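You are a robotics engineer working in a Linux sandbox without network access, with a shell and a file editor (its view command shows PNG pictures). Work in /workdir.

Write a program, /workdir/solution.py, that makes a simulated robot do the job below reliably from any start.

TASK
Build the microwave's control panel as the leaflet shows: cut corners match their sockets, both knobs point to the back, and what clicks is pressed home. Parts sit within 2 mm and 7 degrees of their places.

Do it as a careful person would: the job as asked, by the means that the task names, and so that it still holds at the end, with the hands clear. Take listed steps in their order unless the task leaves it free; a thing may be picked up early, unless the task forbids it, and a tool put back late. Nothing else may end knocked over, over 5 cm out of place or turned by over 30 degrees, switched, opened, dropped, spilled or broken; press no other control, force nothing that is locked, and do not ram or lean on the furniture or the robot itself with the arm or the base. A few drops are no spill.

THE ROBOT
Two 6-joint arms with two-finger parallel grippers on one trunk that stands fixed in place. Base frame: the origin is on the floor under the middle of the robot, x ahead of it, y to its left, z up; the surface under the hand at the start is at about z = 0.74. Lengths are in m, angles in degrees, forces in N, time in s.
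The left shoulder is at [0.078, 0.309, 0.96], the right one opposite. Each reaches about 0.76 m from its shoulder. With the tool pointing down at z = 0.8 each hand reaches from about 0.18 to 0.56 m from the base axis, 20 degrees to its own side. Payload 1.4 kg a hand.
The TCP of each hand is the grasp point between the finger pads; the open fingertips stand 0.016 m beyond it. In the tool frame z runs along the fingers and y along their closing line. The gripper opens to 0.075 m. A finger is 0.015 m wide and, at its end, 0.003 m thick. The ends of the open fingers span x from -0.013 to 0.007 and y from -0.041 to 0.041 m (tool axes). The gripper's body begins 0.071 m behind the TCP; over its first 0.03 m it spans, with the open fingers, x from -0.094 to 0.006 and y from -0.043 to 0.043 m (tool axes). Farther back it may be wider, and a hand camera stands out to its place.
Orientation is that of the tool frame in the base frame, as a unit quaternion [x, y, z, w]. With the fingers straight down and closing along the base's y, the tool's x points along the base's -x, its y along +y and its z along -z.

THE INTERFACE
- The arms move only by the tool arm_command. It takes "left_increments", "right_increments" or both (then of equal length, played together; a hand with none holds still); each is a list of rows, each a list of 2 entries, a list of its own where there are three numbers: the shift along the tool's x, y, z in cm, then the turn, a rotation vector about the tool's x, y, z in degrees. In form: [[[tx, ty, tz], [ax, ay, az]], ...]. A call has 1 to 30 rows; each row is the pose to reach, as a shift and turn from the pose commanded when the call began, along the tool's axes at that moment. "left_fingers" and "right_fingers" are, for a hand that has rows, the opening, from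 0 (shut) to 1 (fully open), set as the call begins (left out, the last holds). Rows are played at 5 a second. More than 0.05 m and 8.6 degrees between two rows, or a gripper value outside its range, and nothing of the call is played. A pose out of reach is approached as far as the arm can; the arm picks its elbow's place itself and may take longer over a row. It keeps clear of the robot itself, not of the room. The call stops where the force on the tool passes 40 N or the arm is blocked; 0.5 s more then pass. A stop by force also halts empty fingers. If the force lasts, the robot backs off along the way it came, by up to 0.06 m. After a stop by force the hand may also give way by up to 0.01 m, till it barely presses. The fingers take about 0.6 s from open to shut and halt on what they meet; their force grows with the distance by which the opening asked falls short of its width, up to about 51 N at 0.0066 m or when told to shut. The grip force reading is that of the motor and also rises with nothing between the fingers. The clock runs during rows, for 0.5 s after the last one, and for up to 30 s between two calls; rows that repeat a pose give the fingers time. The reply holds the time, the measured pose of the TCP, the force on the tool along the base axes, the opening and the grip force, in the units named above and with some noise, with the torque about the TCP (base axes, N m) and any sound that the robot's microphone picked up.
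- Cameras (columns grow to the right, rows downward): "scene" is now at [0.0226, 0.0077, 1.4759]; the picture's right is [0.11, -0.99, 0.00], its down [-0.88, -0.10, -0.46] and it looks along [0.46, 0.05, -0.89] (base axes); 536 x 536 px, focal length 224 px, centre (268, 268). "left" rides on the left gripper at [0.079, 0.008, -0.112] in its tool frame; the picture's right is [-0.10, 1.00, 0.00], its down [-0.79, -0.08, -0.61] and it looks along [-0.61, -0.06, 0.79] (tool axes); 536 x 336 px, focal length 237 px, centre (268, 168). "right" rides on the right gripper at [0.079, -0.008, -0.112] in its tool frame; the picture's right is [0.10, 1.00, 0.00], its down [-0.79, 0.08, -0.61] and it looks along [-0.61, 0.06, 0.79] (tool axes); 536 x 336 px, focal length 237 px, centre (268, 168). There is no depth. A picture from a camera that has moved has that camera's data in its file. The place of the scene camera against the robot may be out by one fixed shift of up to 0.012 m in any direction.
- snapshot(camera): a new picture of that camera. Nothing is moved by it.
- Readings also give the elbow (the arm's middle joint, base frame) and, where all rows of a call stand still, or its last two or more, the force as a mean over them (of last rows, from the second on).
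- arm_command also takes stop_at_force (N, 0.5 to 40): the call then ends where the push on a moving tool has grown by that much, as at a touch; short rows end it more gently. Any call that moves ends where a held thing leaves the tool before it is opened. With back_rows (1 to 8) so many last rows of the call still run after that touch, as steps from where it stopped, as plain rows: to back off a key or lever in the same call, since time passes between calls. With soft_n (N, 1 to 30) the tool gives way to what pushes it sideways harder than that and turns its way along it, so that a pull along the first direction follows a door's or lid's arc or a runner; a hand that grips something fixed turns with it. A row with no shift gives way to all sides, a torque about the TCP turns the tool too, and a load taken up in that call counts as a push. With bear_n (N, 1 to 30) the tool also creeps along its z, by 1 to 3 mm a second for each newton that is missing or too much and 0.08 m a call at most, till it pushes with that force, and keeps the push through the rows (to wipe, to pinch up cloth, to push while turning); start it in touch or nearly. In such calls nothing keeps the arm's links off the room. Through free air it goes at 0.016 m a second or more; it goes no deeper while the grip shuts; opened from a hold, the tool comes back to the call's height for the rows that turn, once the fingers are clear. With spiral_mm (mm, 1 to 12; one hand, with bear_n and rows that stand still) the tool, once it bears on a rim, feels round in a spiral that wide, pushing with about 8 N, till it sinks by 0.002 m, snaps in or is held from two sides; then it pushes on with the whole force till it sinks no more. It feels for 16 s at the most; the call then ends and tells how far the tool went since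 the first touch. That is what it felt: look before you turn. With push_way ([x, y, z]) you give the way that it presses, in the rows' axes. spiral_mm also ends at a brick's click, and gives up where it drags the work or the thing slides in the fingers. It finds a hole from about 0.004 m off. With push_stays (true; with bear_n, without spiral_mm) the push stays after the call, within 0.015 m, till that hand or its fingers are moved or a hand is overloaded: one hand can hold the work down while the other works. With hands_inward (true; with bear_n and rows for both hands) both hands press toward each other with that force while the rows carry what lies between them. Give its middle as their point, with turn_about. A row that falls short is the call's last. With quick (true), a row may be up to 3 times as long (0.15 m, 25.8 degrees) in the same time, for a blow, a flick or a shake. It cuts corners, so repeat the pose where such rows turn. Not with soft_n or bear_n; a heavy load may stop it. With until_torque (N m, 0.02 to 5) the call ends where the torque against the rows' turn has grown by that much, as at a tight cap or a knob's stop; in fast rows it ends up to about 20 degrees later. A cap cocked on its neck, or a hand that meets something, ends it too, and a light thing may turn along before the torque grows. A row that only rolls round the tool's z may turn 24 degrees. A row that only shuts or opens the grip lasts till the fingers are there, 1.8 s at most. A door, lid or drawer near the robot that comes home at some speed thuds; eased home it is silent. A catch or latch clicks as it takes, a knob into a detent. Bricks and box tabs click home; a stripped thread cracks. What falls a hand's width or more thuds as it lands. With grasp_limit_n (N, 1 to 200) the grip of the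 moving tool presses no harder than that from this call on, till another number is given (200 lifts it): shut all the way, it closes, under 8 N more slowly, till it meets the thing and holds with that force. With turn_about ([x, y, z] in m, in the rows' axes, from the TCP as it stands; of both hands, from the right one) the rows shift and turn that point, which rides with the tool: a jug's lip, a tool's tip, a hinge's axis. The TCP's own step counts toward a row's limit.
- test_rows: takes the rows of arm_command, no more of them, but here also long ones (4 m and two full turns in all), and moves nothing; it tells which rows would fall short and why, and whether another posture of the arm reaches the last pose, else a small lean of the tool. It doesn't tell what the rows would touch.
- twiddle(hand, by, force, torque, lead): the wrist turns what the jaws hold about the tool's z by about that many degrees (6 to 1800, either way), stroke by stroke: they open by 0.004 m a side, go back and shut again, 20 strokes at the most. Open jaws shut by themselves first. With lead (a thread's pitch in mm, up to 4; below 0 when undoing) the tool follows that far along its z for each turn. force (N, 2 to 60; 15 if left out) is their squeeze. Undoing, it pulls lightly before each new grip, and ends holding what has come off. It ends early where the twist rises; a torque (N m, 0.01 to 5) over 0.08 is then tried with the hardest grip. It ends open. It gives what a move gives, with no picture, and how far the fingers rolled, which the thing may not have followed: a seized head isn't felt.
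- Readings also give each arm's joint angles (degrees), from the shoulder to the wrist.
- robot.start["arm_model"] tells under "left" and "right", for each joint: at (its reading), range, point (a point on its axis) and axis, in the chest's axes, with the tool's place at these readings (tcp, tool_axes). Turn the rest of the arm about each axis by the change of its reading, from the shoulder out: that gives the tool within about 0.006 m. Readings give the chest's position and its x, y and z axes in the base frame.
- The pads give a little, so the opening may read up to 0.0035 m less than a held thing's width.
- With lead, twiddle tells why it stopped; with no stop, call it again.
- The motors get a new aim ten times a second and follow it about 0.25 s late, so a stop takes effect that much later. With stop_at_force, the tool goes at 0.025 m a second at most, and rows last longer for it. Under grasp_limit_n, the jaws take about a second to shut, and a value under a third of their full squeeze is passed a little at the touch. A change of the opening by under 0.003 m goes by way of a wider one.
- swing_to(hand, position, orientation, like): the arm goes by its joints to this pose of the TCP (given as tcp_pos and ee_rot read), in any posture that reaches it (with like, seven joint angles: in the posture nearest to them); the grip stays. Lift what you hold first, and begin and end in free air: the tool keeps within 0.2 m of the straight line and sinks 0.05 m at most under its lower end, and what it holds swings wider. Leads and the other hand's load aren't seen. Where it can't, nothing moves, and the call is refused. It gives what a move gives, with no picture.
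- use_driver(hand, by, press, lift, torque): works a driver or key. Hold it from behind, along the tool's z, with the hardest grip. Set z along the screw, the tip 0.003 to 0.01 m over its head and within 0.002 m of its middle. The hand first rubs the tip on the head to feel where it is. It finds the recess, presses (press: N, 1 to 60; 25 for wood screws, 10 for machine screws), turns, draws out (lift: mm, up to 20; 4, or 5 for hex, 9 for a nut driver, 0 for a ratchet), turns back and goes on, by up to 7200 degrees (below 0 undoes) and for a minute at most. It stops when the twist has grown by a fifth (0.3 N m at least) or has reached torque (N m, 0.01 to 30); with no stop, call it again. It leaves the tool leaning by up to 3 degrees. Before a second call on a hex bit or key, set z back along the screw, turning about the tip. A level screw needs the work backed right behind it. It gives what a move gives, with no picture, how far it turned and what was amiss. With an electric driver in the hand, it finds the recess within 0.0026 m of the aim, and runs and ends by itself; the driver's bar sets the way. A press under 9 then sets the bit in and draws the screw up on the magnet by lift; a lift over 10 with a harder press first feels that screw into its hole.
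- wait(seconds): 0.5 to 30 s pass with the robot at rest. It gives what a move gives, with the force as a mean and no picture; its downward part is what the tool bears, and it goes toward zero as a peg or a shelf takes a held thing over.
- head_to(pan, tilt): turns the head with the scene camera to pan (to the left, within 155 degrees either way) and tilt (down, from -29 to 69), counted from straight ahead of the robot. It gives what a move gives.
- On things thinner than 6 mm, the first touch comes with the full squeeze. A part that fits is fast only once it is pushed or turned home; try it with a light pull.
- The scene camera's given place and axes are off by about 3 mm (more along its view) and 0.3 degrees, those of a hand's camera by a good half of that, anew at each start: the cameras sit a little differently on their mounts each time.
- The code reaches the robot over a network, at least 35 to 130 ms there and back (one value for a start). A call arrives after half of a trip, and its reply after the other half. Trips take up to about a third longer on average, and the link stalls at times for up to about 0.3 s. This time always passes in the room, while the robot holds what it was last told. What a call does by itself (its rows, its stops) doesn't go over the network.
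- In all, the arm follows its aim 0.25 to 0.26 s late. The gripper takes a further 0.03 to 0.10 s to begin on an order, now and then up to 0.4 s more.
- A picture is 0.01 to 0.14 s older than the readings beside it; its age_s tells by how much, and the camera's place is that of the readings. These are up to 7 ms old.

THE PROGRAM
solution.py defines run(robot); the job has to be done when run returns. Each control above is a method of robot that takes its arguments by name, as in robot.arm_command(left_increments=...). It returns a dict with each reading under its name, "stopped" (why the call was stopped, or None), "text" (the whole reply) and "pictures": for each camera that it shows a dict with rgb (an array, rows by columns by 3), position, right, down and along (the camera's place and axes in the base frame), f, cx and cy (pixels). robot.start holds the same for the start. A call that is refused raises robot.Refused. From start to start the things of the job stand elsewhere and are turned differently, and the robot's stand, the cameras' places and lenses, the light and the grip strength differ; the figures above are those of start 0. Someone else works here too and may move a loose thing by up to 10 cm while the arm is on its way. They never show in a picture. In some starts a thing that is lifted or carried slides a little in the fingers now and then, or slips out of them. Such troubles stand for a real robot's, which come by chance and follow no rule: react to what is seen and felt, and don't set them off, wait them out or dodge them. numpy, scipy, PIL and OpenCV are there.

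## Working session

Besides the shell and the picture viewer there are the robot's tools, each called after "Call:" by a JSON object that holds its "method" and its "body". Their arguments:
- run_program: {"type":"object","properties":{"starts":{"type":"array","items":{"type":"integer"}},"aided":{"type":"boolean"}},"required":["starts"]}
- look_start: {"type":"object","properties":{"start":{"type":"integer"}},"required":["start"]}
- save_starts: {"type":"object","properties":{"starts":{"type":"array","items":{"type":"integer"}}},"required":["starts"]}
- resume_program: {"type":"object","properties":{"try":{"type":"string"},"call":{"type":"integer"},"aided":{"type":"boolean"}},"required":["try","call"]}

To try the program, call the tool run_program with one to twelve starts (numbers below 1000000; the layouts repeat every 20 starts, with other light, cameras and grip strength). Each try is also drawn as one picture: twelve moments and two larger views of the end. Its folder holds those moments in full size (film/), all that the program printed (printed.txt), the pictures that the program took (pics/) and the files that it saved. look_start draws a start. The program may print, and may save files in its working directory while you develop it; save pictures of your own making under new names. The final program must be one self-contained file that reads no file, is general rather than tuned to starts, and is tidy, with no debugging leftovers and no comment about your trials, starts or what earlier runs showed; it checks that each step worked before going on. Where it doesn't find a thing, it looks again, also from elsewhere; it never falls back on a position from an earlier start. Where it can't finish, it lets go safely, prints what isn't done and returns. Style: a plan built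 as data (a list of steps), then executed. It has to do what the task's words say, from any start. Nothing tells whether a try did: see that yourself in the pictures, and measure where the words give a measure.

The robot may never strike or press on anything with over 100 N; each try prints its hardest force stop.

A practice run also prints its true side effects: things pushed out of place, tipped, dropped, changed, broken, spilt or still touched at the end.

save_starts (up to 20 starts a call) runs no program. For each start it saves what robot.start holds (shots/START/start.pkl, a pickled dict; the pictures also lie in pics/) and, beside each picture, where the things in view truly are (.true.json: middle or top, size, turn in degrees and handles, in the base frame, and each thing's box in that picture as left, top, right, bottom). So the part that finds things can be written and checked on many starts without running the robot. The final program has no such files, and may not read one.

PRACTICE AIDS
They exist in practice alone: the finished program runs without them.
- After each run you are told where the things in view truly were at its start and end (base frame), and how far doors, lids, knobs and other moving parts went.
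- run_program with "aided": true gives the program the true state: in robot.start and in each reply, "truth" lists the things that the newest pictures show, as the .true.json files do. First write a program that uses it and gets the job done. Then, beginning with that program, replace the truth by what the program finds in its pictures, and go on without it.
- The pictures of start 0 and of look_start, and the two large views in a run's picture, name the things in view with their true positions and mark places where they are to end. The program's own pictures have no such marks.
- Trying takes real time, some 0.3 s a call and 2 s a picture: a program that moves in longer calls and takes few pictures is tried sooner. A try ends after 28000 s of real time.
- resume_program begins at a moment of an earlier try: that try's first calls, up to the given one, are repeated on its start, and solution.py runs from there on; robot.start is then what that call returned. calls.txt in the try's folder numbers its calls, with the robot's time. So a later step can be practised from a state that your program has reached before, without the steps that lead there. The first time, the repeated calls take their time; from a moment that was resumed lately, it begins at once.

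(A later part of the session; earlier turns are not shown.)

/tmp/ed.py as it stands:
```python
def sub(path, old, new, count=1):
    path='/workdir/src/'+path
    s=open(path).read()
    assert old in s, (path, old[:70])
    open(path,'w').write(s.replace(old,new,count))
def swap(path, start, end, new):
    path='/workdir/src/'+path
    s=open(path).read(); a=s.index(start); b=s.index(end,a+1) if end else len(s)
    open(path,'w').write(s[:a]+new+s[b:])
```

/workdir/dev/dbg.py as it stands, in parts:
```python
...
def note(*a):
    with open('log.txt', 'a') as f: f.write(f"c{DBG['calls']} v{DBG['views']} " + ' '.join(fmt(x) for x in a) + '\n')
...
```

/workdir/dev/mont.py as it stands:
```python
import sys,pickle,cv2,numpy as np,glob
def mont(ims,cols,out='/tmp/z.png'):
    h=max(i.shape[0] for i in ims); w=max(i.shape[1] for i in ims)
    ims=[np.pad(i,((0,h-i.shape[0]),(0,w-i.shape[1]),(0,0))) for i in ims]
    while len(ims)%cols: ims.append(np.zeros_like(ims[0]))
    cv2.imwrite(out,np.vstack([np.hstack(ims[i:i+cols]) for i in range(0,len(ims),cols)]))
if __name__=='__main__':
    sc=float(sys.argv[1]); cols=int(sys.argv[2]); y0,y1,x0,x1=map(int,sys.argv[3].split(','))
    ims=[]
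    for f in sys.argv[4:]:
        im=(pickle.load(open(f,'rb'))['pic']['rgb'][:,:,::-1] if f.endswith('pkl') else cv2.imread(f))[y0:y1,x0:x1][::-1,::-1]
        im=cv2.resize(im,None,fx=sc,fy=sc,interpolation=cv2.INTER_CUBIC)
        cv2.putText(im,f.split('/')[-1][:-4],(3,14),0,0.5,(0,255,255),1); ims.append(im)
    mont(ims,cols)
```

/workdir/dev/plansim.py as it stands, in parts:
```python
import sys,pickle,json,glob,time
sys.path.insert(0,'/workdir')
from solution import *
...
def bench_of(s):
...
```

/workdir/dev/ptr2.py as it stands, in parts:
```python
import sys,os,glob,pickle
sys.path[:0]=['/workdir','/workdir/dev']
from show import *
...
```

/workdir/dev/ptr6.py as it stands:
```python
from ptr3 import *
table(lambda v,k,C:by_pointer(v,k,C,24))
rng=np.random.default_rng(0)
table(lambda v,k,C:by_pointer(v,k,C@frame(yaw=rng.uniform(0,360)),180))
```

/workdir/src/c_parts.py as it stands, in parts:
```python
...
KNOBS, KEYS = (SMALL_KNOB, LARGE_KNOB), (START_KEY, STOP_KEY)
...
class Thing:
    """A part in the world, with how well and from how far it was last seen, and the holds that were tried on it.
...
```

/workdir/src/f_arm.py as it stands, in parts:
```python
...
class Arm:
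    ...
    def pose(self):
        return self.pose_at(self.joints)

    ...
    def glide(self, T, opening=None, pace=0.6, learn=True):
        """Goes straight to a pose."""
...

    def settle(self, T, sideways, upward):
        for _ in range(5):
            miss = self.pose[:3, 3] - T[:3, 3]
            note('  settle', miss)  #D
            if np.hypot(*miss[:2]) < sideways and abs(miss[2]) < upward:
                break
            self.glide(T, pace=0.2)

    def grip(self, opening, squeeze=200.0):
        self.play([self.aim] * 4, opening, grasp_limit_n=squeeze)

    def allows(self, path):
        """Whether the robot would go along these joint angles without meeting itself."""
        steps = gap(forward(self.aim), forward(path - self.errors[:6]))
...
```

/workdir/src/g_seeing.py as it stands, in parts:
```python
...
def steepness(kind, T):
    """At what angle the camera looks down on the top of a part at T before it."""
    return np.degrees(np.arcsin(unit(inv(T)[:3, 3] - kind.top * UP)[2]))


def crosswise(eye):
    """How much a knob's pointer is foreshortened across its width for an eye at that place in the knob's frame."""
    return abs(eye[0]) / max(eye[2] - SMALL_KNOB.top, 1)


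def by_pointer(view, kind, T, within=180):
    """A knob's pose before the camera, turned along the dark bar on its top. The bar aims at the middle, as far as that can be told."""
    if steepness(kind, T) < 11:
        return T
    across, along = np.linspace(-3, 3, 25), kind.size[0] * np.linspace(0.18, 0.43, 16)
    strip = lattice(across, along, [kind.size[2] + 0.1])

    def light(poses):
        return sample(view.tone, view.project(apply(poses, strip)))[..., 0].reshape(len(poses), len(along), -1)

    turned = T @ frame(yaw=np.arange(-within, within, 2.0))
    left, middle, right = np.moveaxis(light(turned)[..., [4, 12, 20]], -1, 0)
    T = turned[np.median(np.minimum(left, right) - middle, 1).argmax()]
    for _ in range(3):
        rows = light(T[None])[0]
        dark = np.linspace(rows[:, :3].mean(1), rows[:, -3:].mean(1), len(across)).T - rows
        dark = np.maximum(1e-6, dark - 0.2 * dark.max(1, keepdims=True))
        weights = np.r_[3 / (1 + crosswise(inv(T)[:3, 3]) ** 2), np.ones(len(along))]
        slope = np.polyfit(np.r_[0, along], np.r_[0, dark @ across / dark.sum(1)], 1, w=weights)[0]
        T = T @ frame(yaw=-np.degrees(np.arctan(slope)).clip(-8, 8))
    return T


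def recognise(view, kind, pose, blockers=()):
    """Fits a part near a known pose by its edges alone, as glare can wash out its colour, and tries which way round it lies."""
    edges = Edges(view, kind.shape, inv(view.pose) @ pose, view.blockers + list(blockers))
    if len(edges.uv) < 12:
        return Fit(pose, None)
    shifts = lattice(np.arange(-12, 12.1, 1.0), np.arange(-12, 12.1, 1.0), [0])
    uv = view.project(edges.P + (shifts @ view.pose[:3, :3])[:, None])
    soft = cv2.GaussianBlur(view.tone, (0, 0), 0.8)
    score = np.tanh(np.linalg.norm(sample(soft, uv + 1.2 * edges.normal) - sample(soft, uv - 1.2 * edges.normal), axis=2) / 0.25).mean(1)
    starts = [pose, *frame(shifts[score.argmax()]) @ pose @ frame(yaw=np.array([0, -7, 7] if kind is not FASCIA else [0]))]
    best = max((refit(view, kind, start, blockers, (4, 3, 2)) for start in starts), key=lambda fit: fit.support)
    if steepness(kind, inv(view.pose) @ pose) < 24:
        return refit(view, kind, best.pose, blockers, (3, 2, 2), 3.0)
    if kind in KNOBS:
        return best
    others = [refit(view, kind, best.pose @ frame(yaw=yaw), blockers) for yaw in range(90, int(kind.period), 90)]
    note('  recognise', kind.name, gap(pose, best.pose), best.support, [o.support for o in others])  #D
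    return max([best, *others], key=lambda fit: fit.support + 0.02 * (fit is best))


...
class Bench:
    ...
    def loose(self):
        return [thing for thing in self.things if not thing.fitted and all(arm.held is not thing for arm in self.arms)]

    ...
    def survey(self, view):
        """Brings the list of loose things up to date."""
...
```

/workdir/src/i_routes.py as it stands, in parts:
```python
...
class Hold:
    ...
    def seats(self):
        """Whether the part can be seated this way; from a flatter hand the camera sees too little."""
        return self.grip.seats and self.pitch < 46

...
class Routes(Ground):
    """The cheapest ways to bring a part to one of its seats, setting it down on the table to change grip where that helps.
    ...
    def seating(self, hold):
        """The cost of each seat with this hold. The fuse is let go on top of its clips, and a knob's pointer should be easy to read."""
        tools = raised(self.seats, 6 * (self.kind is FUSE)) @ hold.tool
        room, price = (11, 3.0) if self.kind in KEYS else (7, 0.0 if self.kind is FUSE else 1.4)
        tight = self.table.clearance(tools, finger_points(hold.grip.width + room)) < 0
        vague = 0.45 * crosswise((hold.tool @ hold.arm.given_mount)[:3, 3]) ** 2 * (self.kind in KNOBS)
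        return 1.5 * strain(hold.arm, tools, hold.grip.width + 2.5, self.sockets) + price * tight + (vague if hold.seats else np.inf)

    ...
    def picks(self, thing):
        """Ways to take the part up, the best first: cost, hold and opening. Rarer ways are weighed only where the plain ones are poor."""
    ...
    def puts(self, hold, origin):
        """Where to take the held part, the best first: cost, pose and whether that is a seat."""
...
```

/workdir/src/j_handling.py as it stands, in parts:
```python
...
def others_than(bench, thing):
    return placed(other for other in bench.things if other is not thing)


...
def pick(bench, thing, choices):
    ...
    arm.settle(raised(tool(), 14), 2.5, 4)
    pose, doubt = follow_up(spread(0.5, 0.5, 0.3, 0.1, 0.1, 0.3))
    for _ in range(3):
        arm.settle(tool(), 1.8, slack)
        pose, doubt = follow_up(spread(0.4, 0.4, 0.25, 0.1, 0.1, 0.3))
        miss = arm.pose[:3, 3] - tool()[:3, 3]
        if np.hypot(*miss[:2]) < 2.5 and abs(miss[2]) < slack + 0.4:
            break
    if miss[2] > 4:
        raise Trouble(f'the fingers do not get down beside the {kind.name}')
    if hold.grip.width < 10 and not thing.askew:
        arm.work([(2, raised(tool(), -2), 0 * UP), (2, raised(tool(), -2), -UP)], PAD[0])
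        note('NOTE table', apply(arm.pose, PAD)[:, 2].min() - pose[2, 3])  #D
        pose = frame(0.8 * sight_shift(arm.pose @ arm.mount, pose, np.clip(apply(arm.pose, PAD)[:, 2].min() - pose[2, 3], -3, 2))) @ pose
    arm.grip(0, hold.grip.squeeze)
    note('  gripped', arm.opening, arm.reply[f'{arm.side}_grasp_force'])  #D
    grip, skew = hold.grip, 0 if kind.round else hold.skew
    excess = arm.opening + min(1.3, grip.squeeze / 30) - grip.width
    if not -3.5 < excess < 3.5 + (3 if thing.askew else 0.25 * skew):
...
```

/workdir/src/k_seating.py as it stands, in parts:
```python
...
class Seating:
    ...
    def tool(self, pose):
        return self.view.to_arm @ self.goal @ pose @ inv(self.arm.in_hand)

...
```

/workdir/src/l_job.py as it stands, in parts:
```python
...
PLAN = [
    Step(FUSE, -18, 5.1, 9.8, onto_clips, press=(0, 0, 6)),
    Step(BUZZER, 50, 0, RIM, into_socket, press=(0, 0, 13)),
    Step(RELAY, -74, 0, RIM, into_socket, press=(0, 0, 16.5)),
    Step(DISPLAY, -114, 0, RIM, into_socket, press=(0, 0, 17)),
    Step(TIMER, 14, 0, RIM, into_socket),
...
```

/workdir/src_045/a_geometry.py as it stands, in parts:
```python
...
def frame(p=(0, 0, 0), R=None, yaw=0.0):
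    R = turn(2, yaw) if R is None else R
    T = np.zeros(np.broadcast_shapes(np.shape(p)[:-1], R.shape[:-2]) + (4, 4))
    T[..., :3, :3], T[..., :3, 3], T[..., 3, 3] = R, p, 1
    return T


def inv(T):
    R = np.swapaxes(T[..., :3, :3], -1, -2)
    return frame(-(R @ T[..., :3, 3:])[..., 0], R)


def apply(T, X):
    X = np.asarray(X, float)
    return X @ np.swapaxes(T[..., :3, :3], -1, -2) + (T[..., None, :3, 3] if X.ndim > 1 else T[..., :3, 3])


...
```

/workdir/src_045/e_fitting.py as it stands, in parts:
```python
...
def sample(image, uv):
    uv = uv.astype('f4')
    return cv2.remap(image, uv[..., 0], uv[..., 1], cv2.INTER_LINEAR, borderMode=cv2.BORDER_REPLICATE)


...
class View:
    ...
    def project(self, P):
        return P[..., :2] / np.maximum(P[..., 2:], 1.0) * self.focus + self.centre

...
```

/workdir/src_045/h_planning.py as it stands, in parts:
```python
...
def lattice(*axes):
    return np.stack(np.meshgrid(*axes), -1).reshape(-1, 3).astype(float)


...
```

```bash
cd /workdir && python3 - <<'E'
import sys; sys.path.insert(0,'/workdir/dev')
from ed import *
swap('g_seeing.py','def by_pointer(','def recognise(','''def by_pointer(view, kind, T, within=180):
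    """A knob's pose before the camera, turned along the dark line on its top; the line need not quite meet the middle."""
    if steepness(kind, T) < 11:
        return T
    line = np.array([(0, share * kind.size[0], kind.size[2]) for share in np.linspace(0.17, 0.42, 14)])

    def light(poses, *across):
        return np.array([sample(view.tone, view.project(apply(poses, line + [x, 0, 0])))[..., 0] for x in across])

    turned = T @ frame(yaw=np.arange(-within, within, 2.0))
    T = turned[np.median(light(turned, -2, 2).min(0) - light(turned, 0)[0], 1).argmax()]
    yaws, offsets, _ = lattice(np.arange(-9, 9, 0.5), np.arange(-1.5, 1.51, 0.1), [0]).T
    trials = T @ frame(yaw=yaws) @ frame(np.outer(offsets, [1, 0, 0]))
    score = light(trials, -1.7, 1.7).mean((0, 2)) - light(trials, -0.7, 0, 0.7).mean((0, 2))
    weights = np.exp(60 * score / max(score.max(), 0.05) - 0.5 * (offsets / (0.3 + 0.25 * crosswise(inv(T)[:3, 3]))) ** 2)
    return T @ frame(yaw=weights @ yaws / weights.sum())


''')
E
./build.sh dev/x_full.py; python3 dev/ptr6.py | head -7; cat > /tmp/ps.py <<'E'
import sys,os
sys.path[:0]=['/workdir','/workdir/dev']
from plansim import *
os.chdir('/tmp')
for s in range(20):
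    b=bench_of(s); out=[]
    for step in PLAN:
        kind=step.kind; seats=step.seats(b.board)
        th=next((t for t in b.loose() if t.kind is kind),None)
        if th is not None:
            if kind in KNOBS:
                r=Routes(b,kind,others_than(b,th),seats); p=r.picks(th)
                if p:
                    c,h,o=p[0]; put_=r.puts(h,th.pose)
                    best=min(r.holds,key=lambda h:r.seating(h).min())
                    out.append('%s c%.1f %s h%d p%d m%.1f (best %.1f h%d p%d)'%(kind.name[0],c,'seat' if put_[0][2] else 'HOP ',h.grip.heading,h.pitch,crosswise((h.tool@h.arm.given_mount)[:3,3]),r.seating(best).min(),best.grip.heading,best.pitch))
            b.things.remove(th)
        b.things.append(Thing(kind,seats[0],fitted=True))
    print(s,' | '.join(out),flush=True)
E
python3 /tmp/ps.py
```

```text
small held   3 1.2/2 |  18 1.1/3 |  13 3.0/6 |  13 1.8/3 |  13 3.9/7 |  56 2.3/5 |           |  15 1.6/3
small fitt   1 1.2/1 |  23 1.2/2 |   4 3.3/5 |  19 1.1/2 |  16 3.3/7 |  54 2.2/6 |           |          
small loos           |   3 0.5/1 |   3 2.6/4 |   9 1.3/3 |   4 2.2/3 |  20 2.1/7 |           |   3 1.1/1
large held           |  12 0.8/2 |   9 3.5/5 |  56 1.7/3 |   1 2.5/2 |  26 1.2/2 |           |   6 1.3/2
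large fitt   1 0.4/0 |  16 1.0/2 |           |  21 0.9/2 |           |  23 2.0/5 |           |          
large loos   3 0.9/1 |  10 1.5/3 |           |   9 0.9/2 |   3 2.1/3 |  25 1.5/3 |           |   2 0.4/1
all rms 1.95
0 s c0.6 seat h30 p16 m1.1 (best 0.0 h90 p16) | l c0.0 seat h90 p16 m0.1 (best 0.0 h90 p16)
1 s c0.7 seat h-30 p16 m1.0 (best 0.0 h90 p16) | l c1.0 HOP  h-150 p16 m1.0 (best 0.0 h90 p16)
2 s c1.0 HOP  h-150 p16 m1.0 (best 0.0 h90 p16) | l c0.5 seat h90 p36 m0.1 (best 0.0 h90 p16)
3 s c0.9 seat h150 p23 m1.4 (best 0.0 h90 p16) | l c0.0 seat h90 p16 m0.1 (best 0.0 h90 p16)
4 s c1.0 HOP  h-150 p16 m1.0 (best 0.0 h90 p16) | l c0.0 seat h90 p23 m0.1 (best 0.0 h90 p23)
5 s c1.0 HOP  h-120 p16 m0.5 (best 0.0 h90 p23) | l c1.2 HOP  h-150 p16 m1.0 (best 0.1 h90 p29)
6 s c1.0 HOP  h-150 p16 m1.0 (best 0.0 h90 p16) | l c0.9 seat h90 p23 m0.1 (best 0.0 h90 p23)
7 s c0.2 seat h90 p29 m0.1 (best 0.0 h90 p16) | l c0.3 seat h60 p23 m0.7 (best 0.0 h90 p16)
8 s c1.0 HOP  h0 p16 m1.2 (best 0.0 h90 p16) | l c0.7 seat h90 p36 m0.2 (best 0.0 h90 p16)
9 s c1.2 HOP  h150 p29 m1.9 (best 0.0 h90 p23)
10 s c0.0 seat h90 p23 m0.1 (best 0.0 h90 p16) | l c0.0 seat h90 p16 m0.1 (best 0.0 h90 p16)
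11 s c0.3 seat h90 p29 m0.1 (best 0.0 h90 p16) | l c0.4 seat h120 p23 m0.9 (best 0.0 h90 p23)
12 s c0.0 seat h90 p16 m0.1 (best 0.0 h90 p16) | l c1.2 seat h90 p43 m0.2 (best 0.0 h90 p16)
13 s c0.8 seat h90 p43 m0.2 (best 0.0 h90 p16) | l c1.0 HOP  h-150 p16 m1.0 (best 0.0 h90 p16)
14 s c1.5 seat h-30 p-6 m0.4 (best 0.0 h90 p16) | l c0.0 seat h90 p16 m0.1 (best 0.0 h90 p16)
15 s c0.0 seat h90 p23 m0.1 (best 0.0 h90 p23) | l c0.0 seat h90 p16 m0.1 (best 0.0 h90 p16)
16 s c0.0 seat h90 p16 m0.1 (best 0.0 h90 p16) | l c0.0 seat h90 p16 m0.1 (best 0.0 h90 p16)
17 s c0.2 seat h90 p29 m0.1 (best 0.0 h90 p16) | l c0.9 seat h180 p16 m1.2 (best 0.0 h90 p16)
18 s c1.0 HOP  h-60 p16 m0.7 (best 0.0 h90 p16) | l c0.8 seat h90 p29 m0.1 (best 0.0 h90 p16)
19 s c1.2 HOP  h-150 p16 m1.0 (best 0.1 h90 p29) | l c0.9 seat h150 p23 m1.4 (best 0.0 h90 p23)
```

```bash
cd /workdir; for r in 124 126; do n=$(grep -n "TROUBLE the fingers do not" runs/045_start$r/log.txt | head -1 | cut -d: -f1); sed -n "$((n-26)),$((n))p" runs/045_start$r/log.txt | cut -c1-170; echo; done; grep -n "TROUBLE\|TEXT \[st" runs/045_start134/log.txt | cut -c1-200
```

```text
c332 v87 PICK timer [409.34 119.33] -150.18 right cost 0.02 width 42 opening 62.00 short 0.00 tip 7.50 pitch 23.00 heading 29.82
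c335 v87 anchor right 14 0 0.75 619 [1.17 -1.62 0.89 0.58 0.02 -0.24]
c335 v88   recognise timer [3.79 -4.48 -0.28 0.01 0.10 -9.42] 0.79 [0.69 0.72 0.69]
c335 v88   inspect [403.82 121.33 -0.28] -159.60 0.79 []
c335 v88   settle [6.37 -8.16 28.86]
c336 v88   settle [0.16 0.14 0.06]
c337 v89   track [0.28 0.01 0.01 0.25 0.33 -0.07] 0.83 z 0.73 tool [-6.14 0.27 -12.69 0.21 0.27 -0.37]
c337 v89   settle [0.41 0.25 14.05]
c338 v89   settle [-0.51 0.44 8.92]
c339 v89   settle [0.01 0.65 8.73]
c340 v89   settle [-0.09 0.65 8.75]
c341 v89   settle [-0.09 0.75 8.55]
c343 v90   track [0.23 -0.58 -0.19 0.04 0.13 -0.12] 0.82 z 0.55 tool [-4.05 0.37 -7.75 0.29 -0.04 -0.17]
c343 v90   settle [0.32 0.37 8.68]
c344 v90   settle [2.26 2.20 8.76]
c345 v90   settle [3.43 2.66 8.43]
c346 v90   settle [3.28 3.23 8.72]
c347 v90   settle [3.40 3.08 8.95]
c349 v91   track [0.55 0.04 -0.22 0.00 0.01 0.09] 0.79 z 0.33 tool [-8.09 1.69 -6.21 -0.02 -0.69 0.06]
c349 v91   settle [3.91 3.11 8.87]
c350 v91   settle [3.91 3.10 8.77]
c351 v91   settle [4.01 3.09 8.70]
c352 v91   settle [3.21 3.19 8.53]
c353 v91   settle [3.91 3.31 8.32]
c355 v92   track [0.82 -0.03 -0.41 0.02 0.00 -0.02] 0.79 z -0.09 tool [-8.66 1.76 -5.63 -0.06 -0.58 0.05]
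c355 v92 PRINT Taking up the timer again: the fingers do not get down beside the timer.
c355 v92 TROUBLE the fingers do not get down beside the timer

c161 v46 PICK fuse [410.98 320.12] 89.78 left cost 0.01 width 6 opening 26.00 short 0.00 tip 0.50 pitch 16.00 heading -0.22
c164 v46 anchor left 17 0 0.73 1394 [0.44 -0.76 -0.70 -0.09 -0.38 -0.30]
c164 v47   recognise fuse [1.41 0.54 0.03 -0.04 -0.00 0.65] 0.81 [0.14]
c164 v47   inspect [410.45 321.53 0.03] 90.43 0.81 []
c164 v47   settle [-0.10 -1.78 31.70]
c165 v47   settle [0.85 0.09 0.12]
c166 v48   track [1.12 -0.52 0.34 -0.36 0.02 0.21] 0.84 z -0.15 tool [-4.14 -1.03 -13.15 -0.08 -0.05 0.18]
c166 v48   settle [0.33 -1.01 13.78]
c167 v48   settle [0.61 -1.34 9.80]
c168 v48   settle [1.00 -1.00 9.58]
c169 v48   settle [1.39 -0.70 9.58]
c170 v48   settle [2.19 -0.48 9.17]
c172 v49   track [0.15 0.65 -0.40 -0.18 -0.02 -0.04] 0.82 z -0.56 tool [-5.95 -0.62 -8.23 0.15 -0.46 -0.10]
c172 v49   settle [3.34 -0.59 9.55]
c173 v49   settle [3.66 -0.63 9.45]
c174 v49   settle [4.16 -0.45 9.23]
c175 v49   settle [4.94 0.05 9.10]
c176 v49   settle [5.52 0.05 9.00]
c178 v50   track [-0.30 0.78 -0.47 -0.15 -0.02 -0.01] 0.82 z -1.03 tool [-9.16 0.40 -6.89 -0.17 -1.12 0.06]
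c178 v50   settle [6.72 0.43 9.16]
c179 v50   settle [7.39 1.24 8.94]
c180 v50   settle [8.01 0.71 8.91]
c181 v50   settle [8.20 1.03 8.81]
c182 v50   settle [8.50 1.33 8.48]
c184 v51   track [0.41 0.87 -0.62 -0.14 -0.03 -0.07] 0.81 z -1.65 tool [-12.02 1.09 -5.84 -0.27 -1.75 0.07]
c184 v51 PRINT Taking up the fuse again: the fingers do not get down beside the fuse.
c184 v51 TROUBLE the fingers do not get down beside the fuse

170:c239 v66 TROUBLE the relay lies another way round
556:c635 v169 TEXT [stopped in row 5 (left hand): the held thing left the tool; the commanded pose is now the measured one]
558:c635 v169 TROUBLE the left arm was stopped: stopped in row 5 (left hand): the held thing left the tool; the commanded pose is now the measured one
727:c809 v215 TROUBLE the small knob does not go in
```

```bash
cd /workdir && python3 dev/show.py 045_start124 1.4 all 88 90r && cp /tmp/z.png /tmp/z1.png && python3 dev/show.py 045_start126 1.4 all 47 49r && python3 -c "
import cv2,numpy as np
cv2.imwrite('/tmp/z.png',np.vstack([cv2.imread('/tmp/z1.png'),cv2.imread('/tmp/z.png')]))"; grep -E "^c[0-9]+ v[0-9]+ (PICK timer|TROUBLE|SEAT|PICK fuse)" runs/045_start124/log.txt | sed -n 5,14p | cut -c1-150;  grep -E "^c[0-9]+ v[0-9]+ (TROUBLE|PICK fuse)" runs/045_start126/log.txt | cut -c1-150; cat src/g_seeing.py | sed -n '/^class Bench/,$p'
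```

```text
c257 v71 SEAT -89.18 pitch 24.89 heading 0.84 leeway 33.22 tip 7.43
c290 v79 SEAT -89.18 pitch 15.61 heading -88.06 leeway 18.87 tip 6.49
c307 v81 PICK timer [493.84 164.15] -168.35 left cost 1.02 width 42 opening 62.00 short 0.00 tip 7.50 pitch 16.00 heading 11.64
c332 v87 PICK timer [409.34 119.33] -150.18 right cost 0.02 width 42 opening 62.00 short 0.00 tip 7.50 pitch 23.00 heading 29.82
c355 v92 TROUBLE the fingers do not get down beside the timer
c356 v92 PICK timer [403.82 121.33] -159.60 right cost 0.57 width 42 opening 62.00 short 0.00 tip 7.50 pitch 30.00 heading 20.40
c383 v97 TROUBLE the fingers do not get down beside the timer
c384 v97 PICK timer [403.62 121.14] -159.64 right cost 1.22 width 42 opening 62.00 short 0.00 tip 7.50 pitch 23.00 heading 20.38
c413 v104 SEAT -89.18 pitch 22.44 heading 90.74 leeway 30.59 tip 7.62
c463 v115 TROUBLE the selector is not where it was
c141 v40 PICK fuse [414.20 361.24] 97.55 left cost 1.02 width 32 opening 52.00 short 0.00 tip -0.80 pitch 16.00 heading -82.45
c161 v46 PICK fuse [410.98 320.12] 89.78 left cost 0.01 width 6 opening 26.00 short 0.00 tip 0.50 pitch 16.00 heading -0.22
c184 v51 TROUBLE the fingers do not get down beside the fuse
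c187 v51 PICK fuse [410.45 321.53] 90.43 left cost 0.72 width 6 opening 20.00 short 0.00 tip 0.50 pitch 23.00 heading 0.43
class Bench:
    """What is known of the table: the arms' calibration, the board's place and the parts."""

    def __init__(self, robot):
        self.robot, self.sounds = robot, []
        self.arms = [Arm(robot, side, self.sounds) for side in ('left', 'right')]
        self.board, self.board_sigmas, self.covariance = None, (30, 30, 5), None
        self.things, self.missed, self.silent = [], {}, []
        self.rng = np.random.default_rng(0)

    def loose(self):
        return [thing for thing in self.things if not thing.fitted and all(arm.held is not thing for arm in self.arms)]

    def lacks(self, kind):
        """How many parts of that kind are still to be fitted."""
        return 1 + (kind is SWITCH) - sum(thing.kind is kind for thing in self.things if thing not in self.loose())

    def forget(self, thing, near):
        """Strikes a thing off the list, noting where to look for it."""
        self.things.remove(thing)
        self.missed[thing.kind] = replace(thing, pose=near)

    def place_of(self, thing):
        return next((arm.pose @ arm.in_hand for arm in self.arms if arm.held is thing), thing.pose)

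    def in_the_way(self, view, things):
        return [(thing.kind.shape, inv(view.pose) @ self.place_of(thing)) for thing in things]

    def around(self, view, thing):
        """What may hide some of a thing in that view: the board and the thing's neighbours."""
        place = self.place_of(thing)
        others = [other for other in self.things if other is not thing and other.kind is not BLOCK
                  and apart(self.place_of(other), place) < 90 + other.kind.size[0] / 2]
        return self.in_the_way(view, others) + [(shape, inv(view.pose) @ self.board) for shape in (BOARD, CLIPS) if apart(place, self.board) < 200]

    def look(self, arm, anchor=True, learn=True):
        """A picture from that arm's camera, posed by the board where it shows and else by the arm's readings."""
        picture = arm.picture()
        hand = inv(arm.mount)
        view = View(picture, arm.pose @ arm.mount, [(fingers(arm.opening), hand), (palm(arm.opening), hand)])
        if self.board is None:
            self.board = self.spot_board(view)
        view.anchored = anchor and self.board is not None and self.anchor(arm, view, learn)
        view.to_arm = arm.pose @ arm.mount @ inv(view.pose)
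        if not any(other.sightings for other in self.arms):
            self.board = None
        trace_view(self, arm, view)  #D
        return view

    def find_mount(self, arm):
        """Corrects the camera's given place on the hand by where it sees the fingers."""
        picture = arm.picture()
        hand, shape = inv(arm.given_mount), fingers(arm.opening, 1.5)
        view = View(picture, arm.pose @ arm.given_mount, [(palm(arm.opening), hand)])
        prior = carry_over(hand).T @ knowledge(1.5, 1.5, 3, 0.2, 0.2, 0.2) @ carry_over(hand)
        near = search_edges(view, shape, hand, np.linalg.inv(prior), self.rng)
        fit = fit_edges(view, shape, near, prior, reaches=(5, 3, 2.5), expected=hand, by_paint=True)
        note('mount', arm.side, gap(arm.given_mount, inv(fit.pose)), fit.support)  #D
        if fit.support > 0.55:
            arm.given_mount = inv(fit.pose)
        return fit.support > 0.55

    @staticmethod
    def spot_board(view):
        """A first guess at the board's place, from a green patch of its size."""
        green = cv2.morphologyEx((view.tone[..., 2] > 0.3).astype('u1'), cv2.MORPH_CLOSE, np.ones((7, 7), 'u1'))
        for contour in sorted(cv2.findContours(green, cv2.RETR_EXTERNAL, cv2.CHAIN_APPROX_NONE)[0], key=cv2.contourArea)[:-4:-1]:
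            (x, y), sides, angle = cv2.minAreaRect(view.ground(contour[:, 0], BOARD_TOP)[:, :2].astype('f4'))
            if 260 < max(sides) < 400 and 35 < min(sides) < 110:
                return frame([x, y, BOARD_TOP], yaw=wrap(angle + 90 * (sides[1] > sides[0]) + 90, 180) - 90)
        return None

    def doubt(self, arm):
        """The covariance of a nudge of the arm's camera, as its calibration has it."""
        first = len(ERROR_SIGMAS) * self.arms.index(arm)
        own = slice(first, first + len(ERROR_SIGMAS))
        spread = np.diag(ERROR_SIGMAS ** 2) if self.covariance is None else self.covariance[own, own]
        J = gap(arm.pose @ arm.mount, arm.camera_for(arm.q, arm.aim, arm.errors + 1e-3 * np.eye(len(ERROR_SIGMAS)))) / 1e-3
        return 2 * J.T @ spread @ J + np.diag([1, 1, 1, 0.25, 0.25, 0.25]) ** 2

    def anchor(self, arm, view, learn):
        T = inv(view.pose) @ self.board
        lids = [thing for thing in self.things if thing.fitted and thing.kind is FASCIA]
        shape = PANEL if lids else BOARD
        blockers = self.in_the_way(view, [thing for thing in self.things if thing not in lids and apart(self.place_of(thing), self.board) < 260])
        edges = Edges(view, shape, T, view.blockers + blockers)
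        if len(edges.uv) < 100 or np.median(edges.P[:, 2]) > 400:
            return False
        across = carry_over(inv(T))
        spread = across @ self.doubt(arm) @ across.T
        if not any(other.sightings for other in self.arms):
            spread = np.diag([12, 12, 15, 4, 4, 3]) ** 2
        elif not arm.sightings:
            spread += np.diag([15, 15, 0, 0, 0, 3]) ** 2
        vague = np.median((edges.J @ spread * edges.J).sum(1)) > 2.5 ** 2
        for attempt in range(5 if vague else 2):
            near = search_edges(view, shape, T, spread * (1 if vague else 4), self.rng, blockers) if vague or attempt else T
            fit = fit_edges(view, shape, near, np.linalg.inv(spread), blockers, (4, 3, 2.5) if vague else (4, 2.5), T, True)
            if fit.support > (0.55 if vague or attempt else 0.45):
                break
        else:
            note('no anchor', arm.side, fit.support, fit.count)  #D
            return False
        note('anchor', arm.side, len(arm.sightings), attempt, fit.support, fit.count, gap(arm.pose, self.board @ inv(fit.pose) @ inv(arm.mount)))  #D
        if learn and not lids and (not arm.sightings or np.abs(arm.q - arm.sightings[-1][0]).max() > 6):
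            across = carry_over(fit.pose)
            spread = across @ np.linalg.inv(fit.information + 1e-3 * np.eye(6)) @ across.T + np.diag([0.3, 0.3, 0.3, 0.1, 0.1, 0.1]) ** 2
            arm.sightings.append((arm.q, arm.aim, inv(fit.pose), np.linalg.inv(np.linalg.cholesky(spread))))
            del arm.sightings[12:-30]
            self.board, self.covariance = calibrate(self.arms, self.board, self.board_sigmas, 4 if len(arm.sightings) < 6 else 1)
        view.pose = self.board @ inv(fit.pose)
        return True

    def colours(self, view):
        busy = [thing for thing in self.things if thing not in self.loose()]
        T = inv(view.pose) @ self.board
        return Colours(view, [(BOARD, T), (BOLT_TABS, T)] + self.in_the_way(view, busy))

    def survey(self, view):
        """Brings the list of loose things up to date."""
        colours = self.colours(view)
        eye = view.pose[:3, 3]
        for thing in self.loose():
            if not self.lacks(thing.kind):
                thing.score = min(thing.score, 0.3)
            if np.linalg.norm(thing.pose[:3, 3] - eye) < 1.3 * max(thing.distance, 300):
                shown, filled = colours.agreement(thing.kind, thing.pose)
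                if shown > (0.3 if thing.kind is FASCIA else 0.7) and filled < (0.6 if thing.kind is FASCIA else 0.2):
                    note('gone', thing.kind.name, thing.pose[:2, 3])  #D
                    self.forget(thing, thing.pose)
        known, found = self.loose(), []
        for colour in colours.classes:
            for blob in colours.blobs(colour):
                spot = frame(view.ground(blob.mean(0), 10.0))
                distance = np.linalg.norm(spot[:3, 3] - eye)
                there = [thing for thing in known if covers(thing, spot, 8)]
                if distance > 560 or any(thing.score > 0.72 and thing.distance < 1.35 * distance for thing in there):
                    continue
                readings = [match(colours, kind, blob) for kind in KINDS if kind.colour == colour and self.lacks(kind)]
                best = max(filter(None, readings), key=lambda thing: thing.score, default=None)
                if best is not None and best.score > 0.42 and (np.abs(best.pose[:2, 3] - WORK_AREA.mean(0)) < np.ptp(WORK_AREA, axis=0) / 2 - 8).all():
                    note('  saw', best.kind.name, best.pose[:2, 3], yaw_of(best.pose), best.distance, [r.score for r in readings if r])  #D
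                    found.append(best)
        found.sort(key=lambda thing: -thing.score * thing.kind.size[:2].prod() ** 0.2)
        kept = []
        for thing in found:
            if not any(clash(thing, other) for other in kept) and self.enter(thing):
                kept.append(thing)
                if thing.kind is BLOCK:
                    kept += self.find_fuse(view, thing)
        return colours

    def enter(self, new):
        """Takes a sighting into the list, unless a better one stands in its place."""
        rivals = [thing for thing in self.loose() if clash(thing, new)]
        if any(worth(thing) > worth(new) for thing in rivals):
            return False
        self.things = [thing for thing in self.things if thing not in rivals] + [new]
        return True

    def find_fuse(self, view, block):
        fit = refit(view, FUSE, level(block.pose, block.pose[2, 3] + GROOVE))
        note('  fuse', fit.support, gap(block.pose, fit.pose))  #D
        self.things = [thing for thing in self.things if thing.fitted or thing.kind is not FUSE or apart(thing.pose, block.pose) > 30
                       or thing not in self.loose()]
        if fit.support < 0.45 or not self.lacks(FUSE):
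            return []
        self.things.append(Thing(FUSE, fit.pose, block.score, block.distance))
        return self.things[-1:]


def worth(thing):
    return thing.score * thing.kind.size[:2].prod() ** 0.15 / max(thing.distance, 200) ** 0.7


def covers(thing, spot, margin):
    return (np.abs((inv(thing.pose) @ spot)[:2, 3]) < thing.kind.size[:2] / 2 + margin).all()


def clash(a, b):
    if {a.kind, b.kind} == {FUSE, BLOCK} and abs(a.pose[2, 3] - b.pose[2, 3]) > GROOVE / 2:
        return False
    return covers(a, b.pose, b.kind.size[:2].min() / 2 - 3) and covers(b, a.pose, a.kind.size[:2].max() / 2)\
        or covers(b, a.pose, a.kind.size[:2].min() / 2 - 3) and covers(a, b.pose, b.kind.size[:2].max() / 2)
```

View /tmp/z.png

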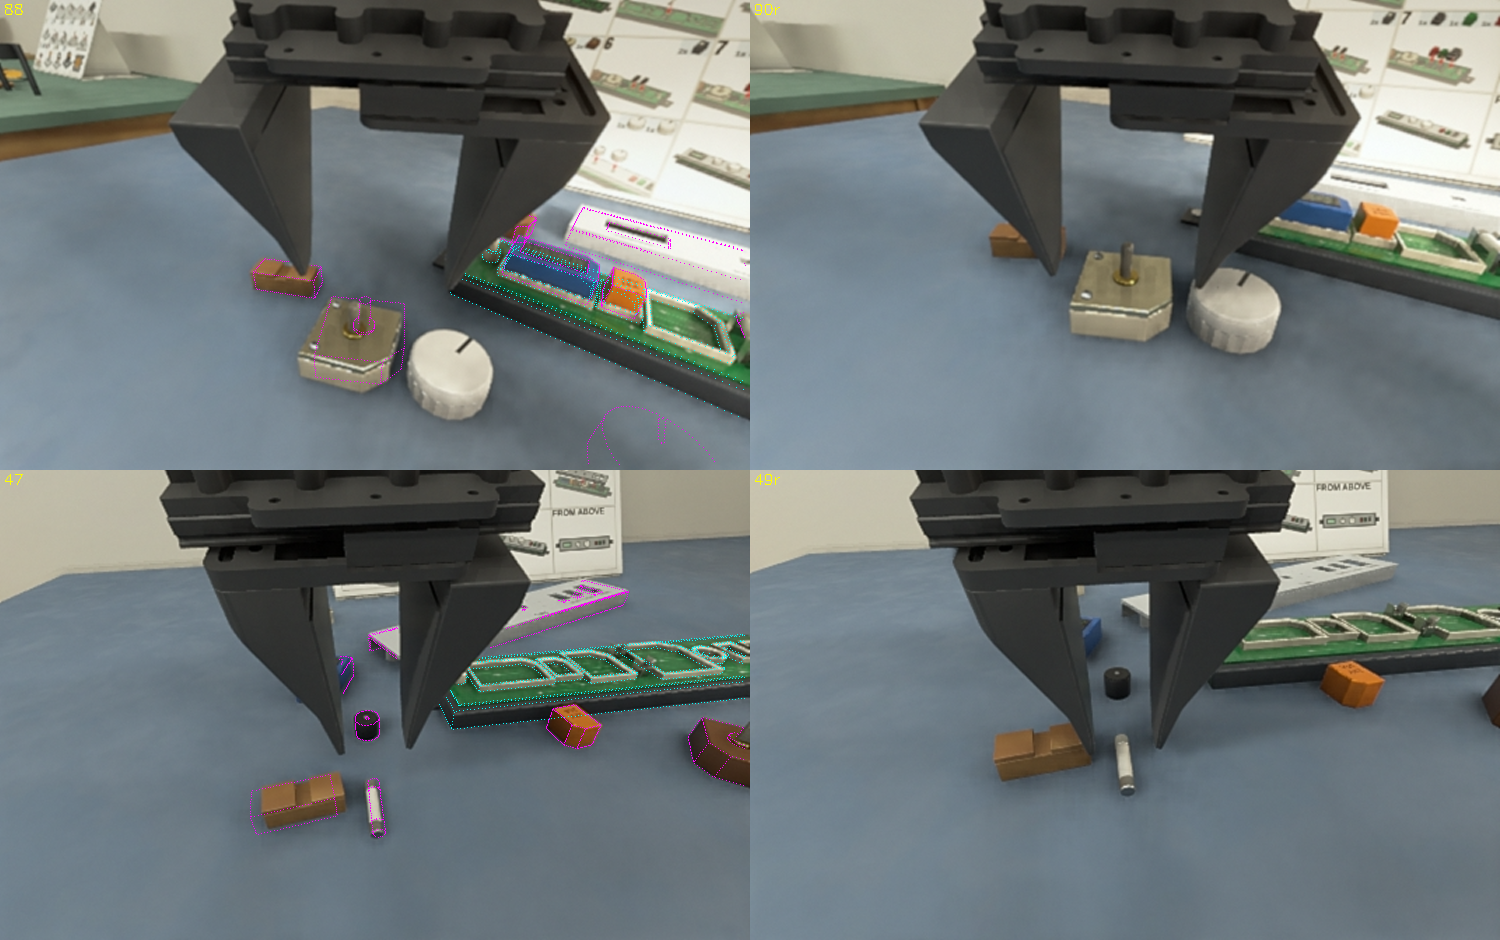

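```bash
cd /workdir && sed -n 676,760p runs/045_start134/log.txt | grep -v "settle\|anchor\|in hand" | cut -c1-150
```

```text
c776 v207   MISS True [3.89 -0.46 5.61 -0.30 -13.03 0.31] []
c778 v207  way [-0.71 0.71]
c780 v208   MISS True [0.13 1.84 15.79 -8.11 -9.23 -0.45] []
c782 v209   MISS True [-0.60 1.30 15.95 -8.57 -8.98 -0.15] []
c783 v209    felt [0.00 0.00 -2.20] [-2.15 0.69 6.98 -8.86 -8.76 0.21]
c784 v209    felt [0.71 -0.71 -2.20] [-0.88 0.57 7.85 -8.73 -8.67 0.12]
c785 v209    felt [1.27 -1.27 -2.20] [2.48 -1.40 7.55 -8.91 -9.57 0.14]
c786 v209    felt [1.84 -1.84 -2.20] [3.80 -3.16 5.81 -9.73 -9.25 -0.14]
c787 v210   MISS True [2.60 -3.02 5.68 -9.76 -9.20 0.11] []
c789 v210  way [-0.71 -0.71]
c791 v211   MISS True [-0.22 -3.26 13.51 8.83 -9.03 0.40] []
c793 v212   MISS True [-1.30 -0.71 16.43 8.81 -8.83 0.09] []
c794 v212    felt [0.00 0.00 -2.20] [-1.06 -1.72 7.39 8.83 -8.68 -0.34]
c795 v212    felt [0.71 0.71 -2.20] [0.21 -0.49 7.04 8.72 -8.86 0.26]
c796 v212    felt [1.27 1.27 -2.20] [4.18 2.87 6.23 9.28 -9.41 -0.19]
c797 v213   MISS True [3.27 2.45 7.09 8.56 -9.52 -0.03] []
c799 v213  way [-0.00 -1.00]
c802 v214   MISS True [0.58 -1.83 14.79 13.01 0.01 -0.15] []
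c803 v214    felt [0.00 0.00 -2.20] [-0.33 -1.95 6.71 12.41 -0.21 0.17]
c804 v214    felt [0.00 1.00 -2.20] [-0.66 -1.22 6.84 12.15 -0.10 0.38]
c805 v214    felt [0.00 1.80 -2.20] [1.53 2.22 7.09 12.78 -0.23 -0.19]
c806 v214    felt [0.00 2.60 -2.20] [1.25 4.91 6.40 13.01 -0.20 -0.44]
c807 v215   MISS True [1.17 4.15 6.86 12.97 -0.38 -0.45] []
c809 v215 PRINT Taking up the small knob again: the small knob does not go in.
c809 v215 TROUBLE the small knob does not go in
c812 v215 NOTE set down 0.09 0.16
c812 v215 PUT [570.02 199.99] -116.80
c816 v216   down [0.23 1.87 -0.50 0.40 -0.08 -0.20]
c820 v216 PICK small knob [571.58 198.94] -116.99 left cost 0.01 width 28 opening 48.00 short 0.00 tip 5 pitch 16.00 heading -56.99
c823 v217   inspect [571.49 199.52 -0.25] -117.47 0.86 []
c825 v218   track [0.11 -0.02 -0.08 -0.33 0.10 0.26] 0.85 z 0.41 tool [-2.68 -1.09 -13.14 0.28 0.04 0.18]
c830 v219   track [-0.03 0.69 0.56 -0.07 0.04 -0.47] 0.79 z 0.97 tool [1.57 -0.28 0.67 0.31 0.01 0.03]
c831 v219   gripped 26.80 49.90
c835 v221 SEAT -89.24 pitch 16.32 heading -29.22 leeway 54.04 tip 3.48
c838 v222   MISS True [-0.56 1.65 25.12 0.07 0.22 0.22] []
c838 v222  way [-0.71 -0.71]
c841 v223   MISS True [-1.70 -0.80 15.40 8.59 -8.23 -0.59] []
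c842 v223    felt [0.00 0.00 -2.20] [-0.19 0.19 5.79 8.77 -9.00 0.07]
c843 v223    felt [0.71 0.71 -2.20] [0.40 -0.41 6.29 8.40 -8.97 0.03]
```

```bash
cd /workdir && sed -n 650,677p runs/045_start134/log.txt | grep -v "settle\|anchor" | cut -c1-150; sed -n 760,775p runs/045_start134/log.txt | grep -v "settle\|anchor\|in hand" | cut -c1-150; python3 dev/show.py 045_start134 3.6 110,230,200,340 206 207r 210r 213r 215r 223r
```

```text
c757 v201   track [-0.43 0.27 -0.27 -0.11 0.05 2.37] 0.85 z -1.25 tool [0.44 -1.59 -13.66 -0.43 -0.60 2.56]
c761 v202   track [0.50 -0.18 -0.01 -0.16 0.26 -0.58] 0.84 z -1.26 tool [0.16 0.13 -0.05 -0.67 -0.61 1.93]
c762 v202   gripped 26.50 50.20
c763 v203   in hand [-0.03 -0.05 -0.30 -0.06 0.63 0.52] 0.84 opening 26.50
c765 v204   in hand [0.02 -0.03 -0.25 -0.01 0.39 0.48] 0.84 opening 26.50
c766 v204 SEAT -89.24 pitch -4.38 heading -92.34 leeway 28.95 tip 5.64
c769 v205   in hand [-0.05 -0.00 -0.19 0.03 0.26 -0.31] 0.79 opening 26.50
c769 v205   MISS True [2.02 1.90 26.31 0.13 0.14 -0.34] []
c769 v205  way [-1.00 0.00]
c771 v206   in hand [0.05 0.01 0.04 0.05 -0.06 0.15] 0.69 opening 26.50
c771 v206   MISS True [-2.19 -0.20 14.32 -0.14 -11.87 0.32] []
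c772 v206    felt [0.00 0.00 -2.20] [-1.71 -0.10 6.95 0.09 -12.73 -0.07]
c773 v206    felt [1.00 -0.00 -2.20] [0.13 -0.77 7.23 -0.04 -12.57 0.32]
c774 v206    felt [1.80 -0.00 -2.20] [3.99 -1.31 5.10 -0.28 -12.97 0.02]
c775 v206    felt [2.60 -0.00 -2.20] [4.48 -0.94 5.62 -0.32 -12.96 -0.02]
c776 v207   in hand [0.06 0.03 0.01 0.04 -0.14 0.14] 0.67 opening 26.50
c776 v207   MISS True [3.89 -0.46 5.61 -0.30 -13.03 0.31] []
c778 v207  way [-0.71 0.71]
c843 v223    felt [0.71 0.71 -2.20] [0.40 -0.41 6.29 8.40 -8.97 0.03]
c844 v223    felt [1.27 1.27 -2.20] [2.81 2.56 8.41 9.07 -9.17 -0.25]
c845 v223    felt [1.84 1.84 -2.20] [2.76 3.62 8.95 9.37 -9.12 -0.06]
c846 v224   MISS True [2.51 3.46 8.73 9.13 -9.05 -0.16] []
c848 v224  way [-0.00 -1.00]
c852 v225   MISS True [0.86 -1.88 16.45 12.24 -0.02 -0.28] []
c853 v225    felt [0.00 0.00 -2.20] [0.06 -1.51 7.54 12.32 0.08 -0.18]
c854 v225    felt [0.00 1.00 -2.20] [-0.71 1.43 5.01 12.48 0.14 -0.05]
```

View /tmp/z.png

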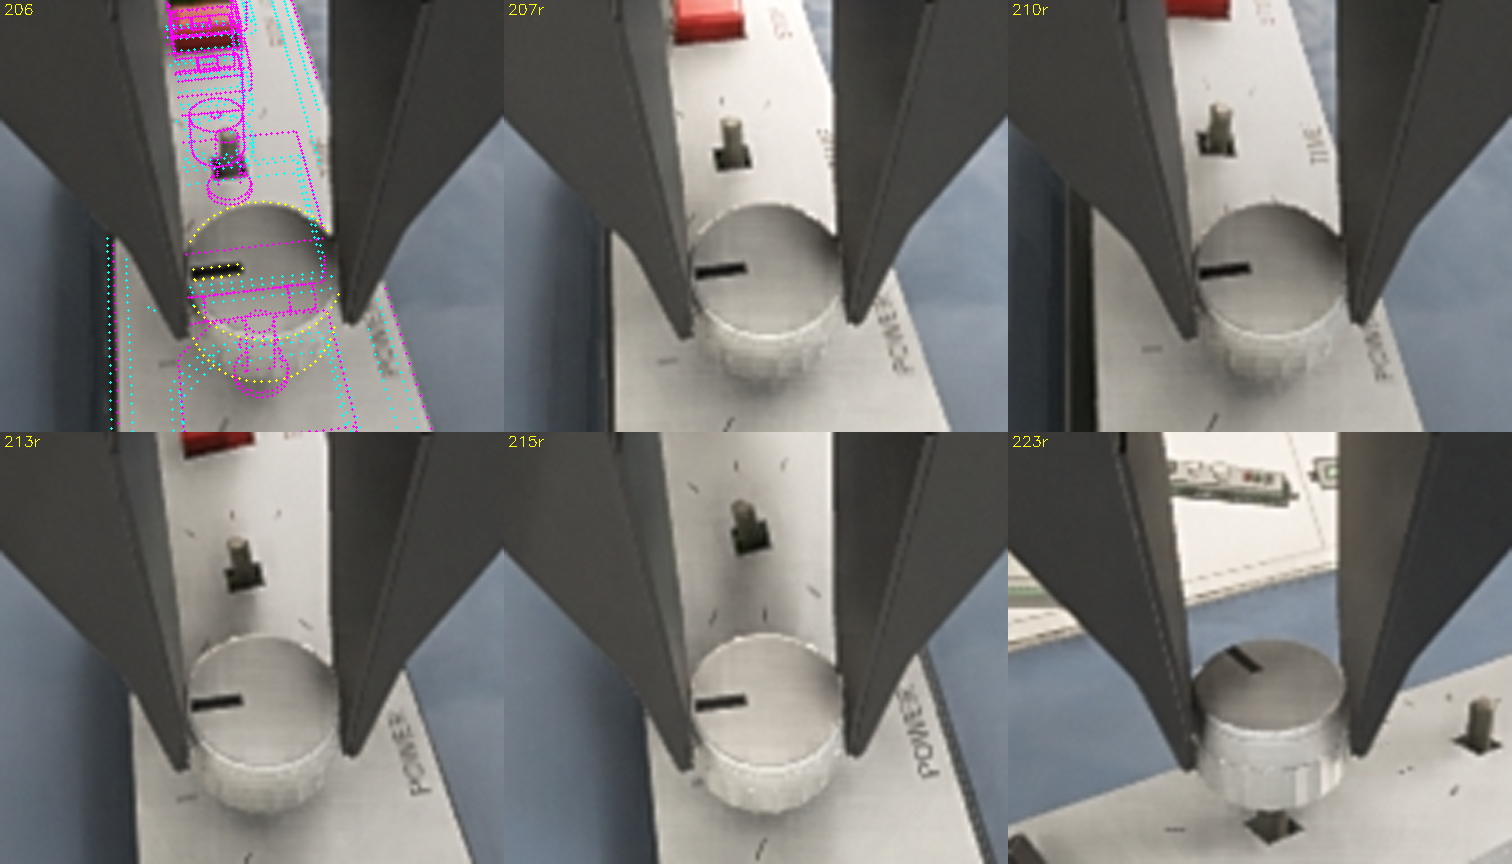

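```bash
cd /workdir && cat > dev/ways.py <<'E'
import sys,re,glob,collections
D=collections.defaultdict(list)
for r in sorted(sum((glob.glob(f'/workdir/runs/{p}_*') for p in sys.argv[1:]),[])):
    part=None;n=None
    for l in open(r+'/log.txt'):
        t=l.split(None,2)[-1].strip()
        if t.startswith(('PICK','CHECK','TROUBLE')) and n is not None: D[part].append(f'{n}'+('x' if t.startswith('TROUBLE') else '')); n=None
        if t.startswith('PICK'): part=t[5:t.index('[')].strip()
        if t.startswith('SEAT'): n=0
        if n is not None and t.startswith(('way','NOTE lay')): n+=1
for k,v in D.items(): print(k,sorted(collections.Counter(v).items()))
E
python3 dev/ways.py 040 045; cat runs/04[05]_*/log.txt | grep "TROUBLE" | cut -d' ' -f4- | cut -c1-70 | sed -E 's/the (fuse|buzzer|relay|display module|timer|selector|microswitch|door plunger|start keycap|stop keycap|fascia|bezel|small knob|large knob)/X/' | sort | uniq -c | sort -rn
```

```text
fuse [('1', 23), ('2', 1)]
buzzer [('1', 21), ('2', 1), ('3', 2)]
relay [('1', 23), ('2', 1)]
display module [('1', 23)]
timer [('0x', 2), ('1', 21), ('2', 2)]
selector [('1', 23)]
microswitch [('1', 45), ('2', 1)]
door plunger [('1', 23)]
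start keycap [('1', 22), ('2x', 1), ('3', 1)]
stop keycap [('1', 18), ('2', 4), ('3', 1)]
fascia [('1', 19), ('2', 3), ('3', 1)]
bezel [('1', 23)]
small knob [('1', 16), ('2', 5), ('3', 2), ('4x', 1)]
large knob [('1', 22)]
     10 X is not where it was
      3 the fingers do not get down beside X
      2 the fingers missed X
      2 lost sight of X
      2 X lies another way round
      2 X is nowhere to be seen
      2 X does not sit right
      1 the right arm was stopped: stopped in row 9 (right hand): the held thi
      1 the right arm was stopped: stopped in row 7 (right hand): the held thi
      1 the right arm was stopped: stopped in row 14 (right hand): the held th
      1 the right arm does not reach there
      1 the left arm was stopped: stopped in row 5 (left hand): the held thing
      1 the left arm was stopped: stopped in row 10 (left hand): the held thin
      1 X has shifted in the fingers
      1 X does not go in
```

```bash
cd /workdir && python3 - <<'E'
import sys; sys.path.insert(0,'/workdir/dev')
from ed import *
swap('f_arm.py','    def settle(','    def grip(','''    def settle(self, T, sideways, upward):
        """Closes in on a pose. If the hand does not get there, it may rest on something, and then there is nothing to learn."""
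        learnt = self.sag, self.friction
        for _ in range(5):
            miss = self.pose[:3, 3] - T[:3, 3]
            note('  settle', miss)  #D
            if np.hypot(*miss[:2]) < sideways and abs(miss[2]) < upward:
                return
            self.glide(T, pace=0.2)
        if self.pose[2, 3] - T[2, 3] > 4:
            self.sag, self.friction = learnt

''')
sub('j_handling.py','''    if miss[2] > 4:
''','''    if miss[2] > 4:
        bench.survey(view)
''')
E
cat dev/x_drop.py
```

```text
DBG['budget'] = 1500
real_seat, dropped = seat, set()
luck = np.random.default_rng()
def seat(bench, hold, step, goal):
    if step in dropped or luck.random() > CHANCE:
        dropped.add(step)
        return real_seat(bench, hold, step, goal)
    dropped.add(step)
    arm = hold.arm
    for _ in range(30):
        where = bench.board @ frame([luck.uniform(-45, 45), luck.uniform(-42, 22), 0]) @ inv(bench.board) @ goal @ frame(yaw=luck.uniform(-25, 25) * (1 if step.kind is not FASCIA else 0.2))
        where = raised(where, luck.uniform(14, 30) - terrain_of(bench).clearance(where, foot_points(step.kind)))
        if arm.leeway(where @ inv(arm.in_hand)) > 3: break
    travel(arm, where @ inv(arm.in_hand), terrain_of(bench))
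    note('NOTE DROP', step.kind.name, gap(bench.board, where))
    arm.grip(min(75, arm.opening + 14))
    lost = arm.pose @ arm.in_hand
    rise(arm, 40)
    arm.grip(0)
    bench.forget(arm.held, frame([*luck.normal(size=2) * 10, 0]) @ lost); arm.held = None
    raise Trouble('dropped on purpose')
CHANCE = 0.3
def run(robot):
    bench = Bench(robot)
    global print
    real, print = print, lambda *a: note('PRINT', *a)
    try:
        take_bearings(bench)
        look_around(bench)
        for step in PLAN:
            try: carry_out(bench, step)
            except Trouble as t: real('FAILED ' + step.kind.name); note('NOTE FAILED', step.kind.name); break
        withdraw(bench)
    except Exception as e:
        import traceback
        note('CRASH', traceback.format_exc())
        real('CRASH ' + repr(e)[:100])
```

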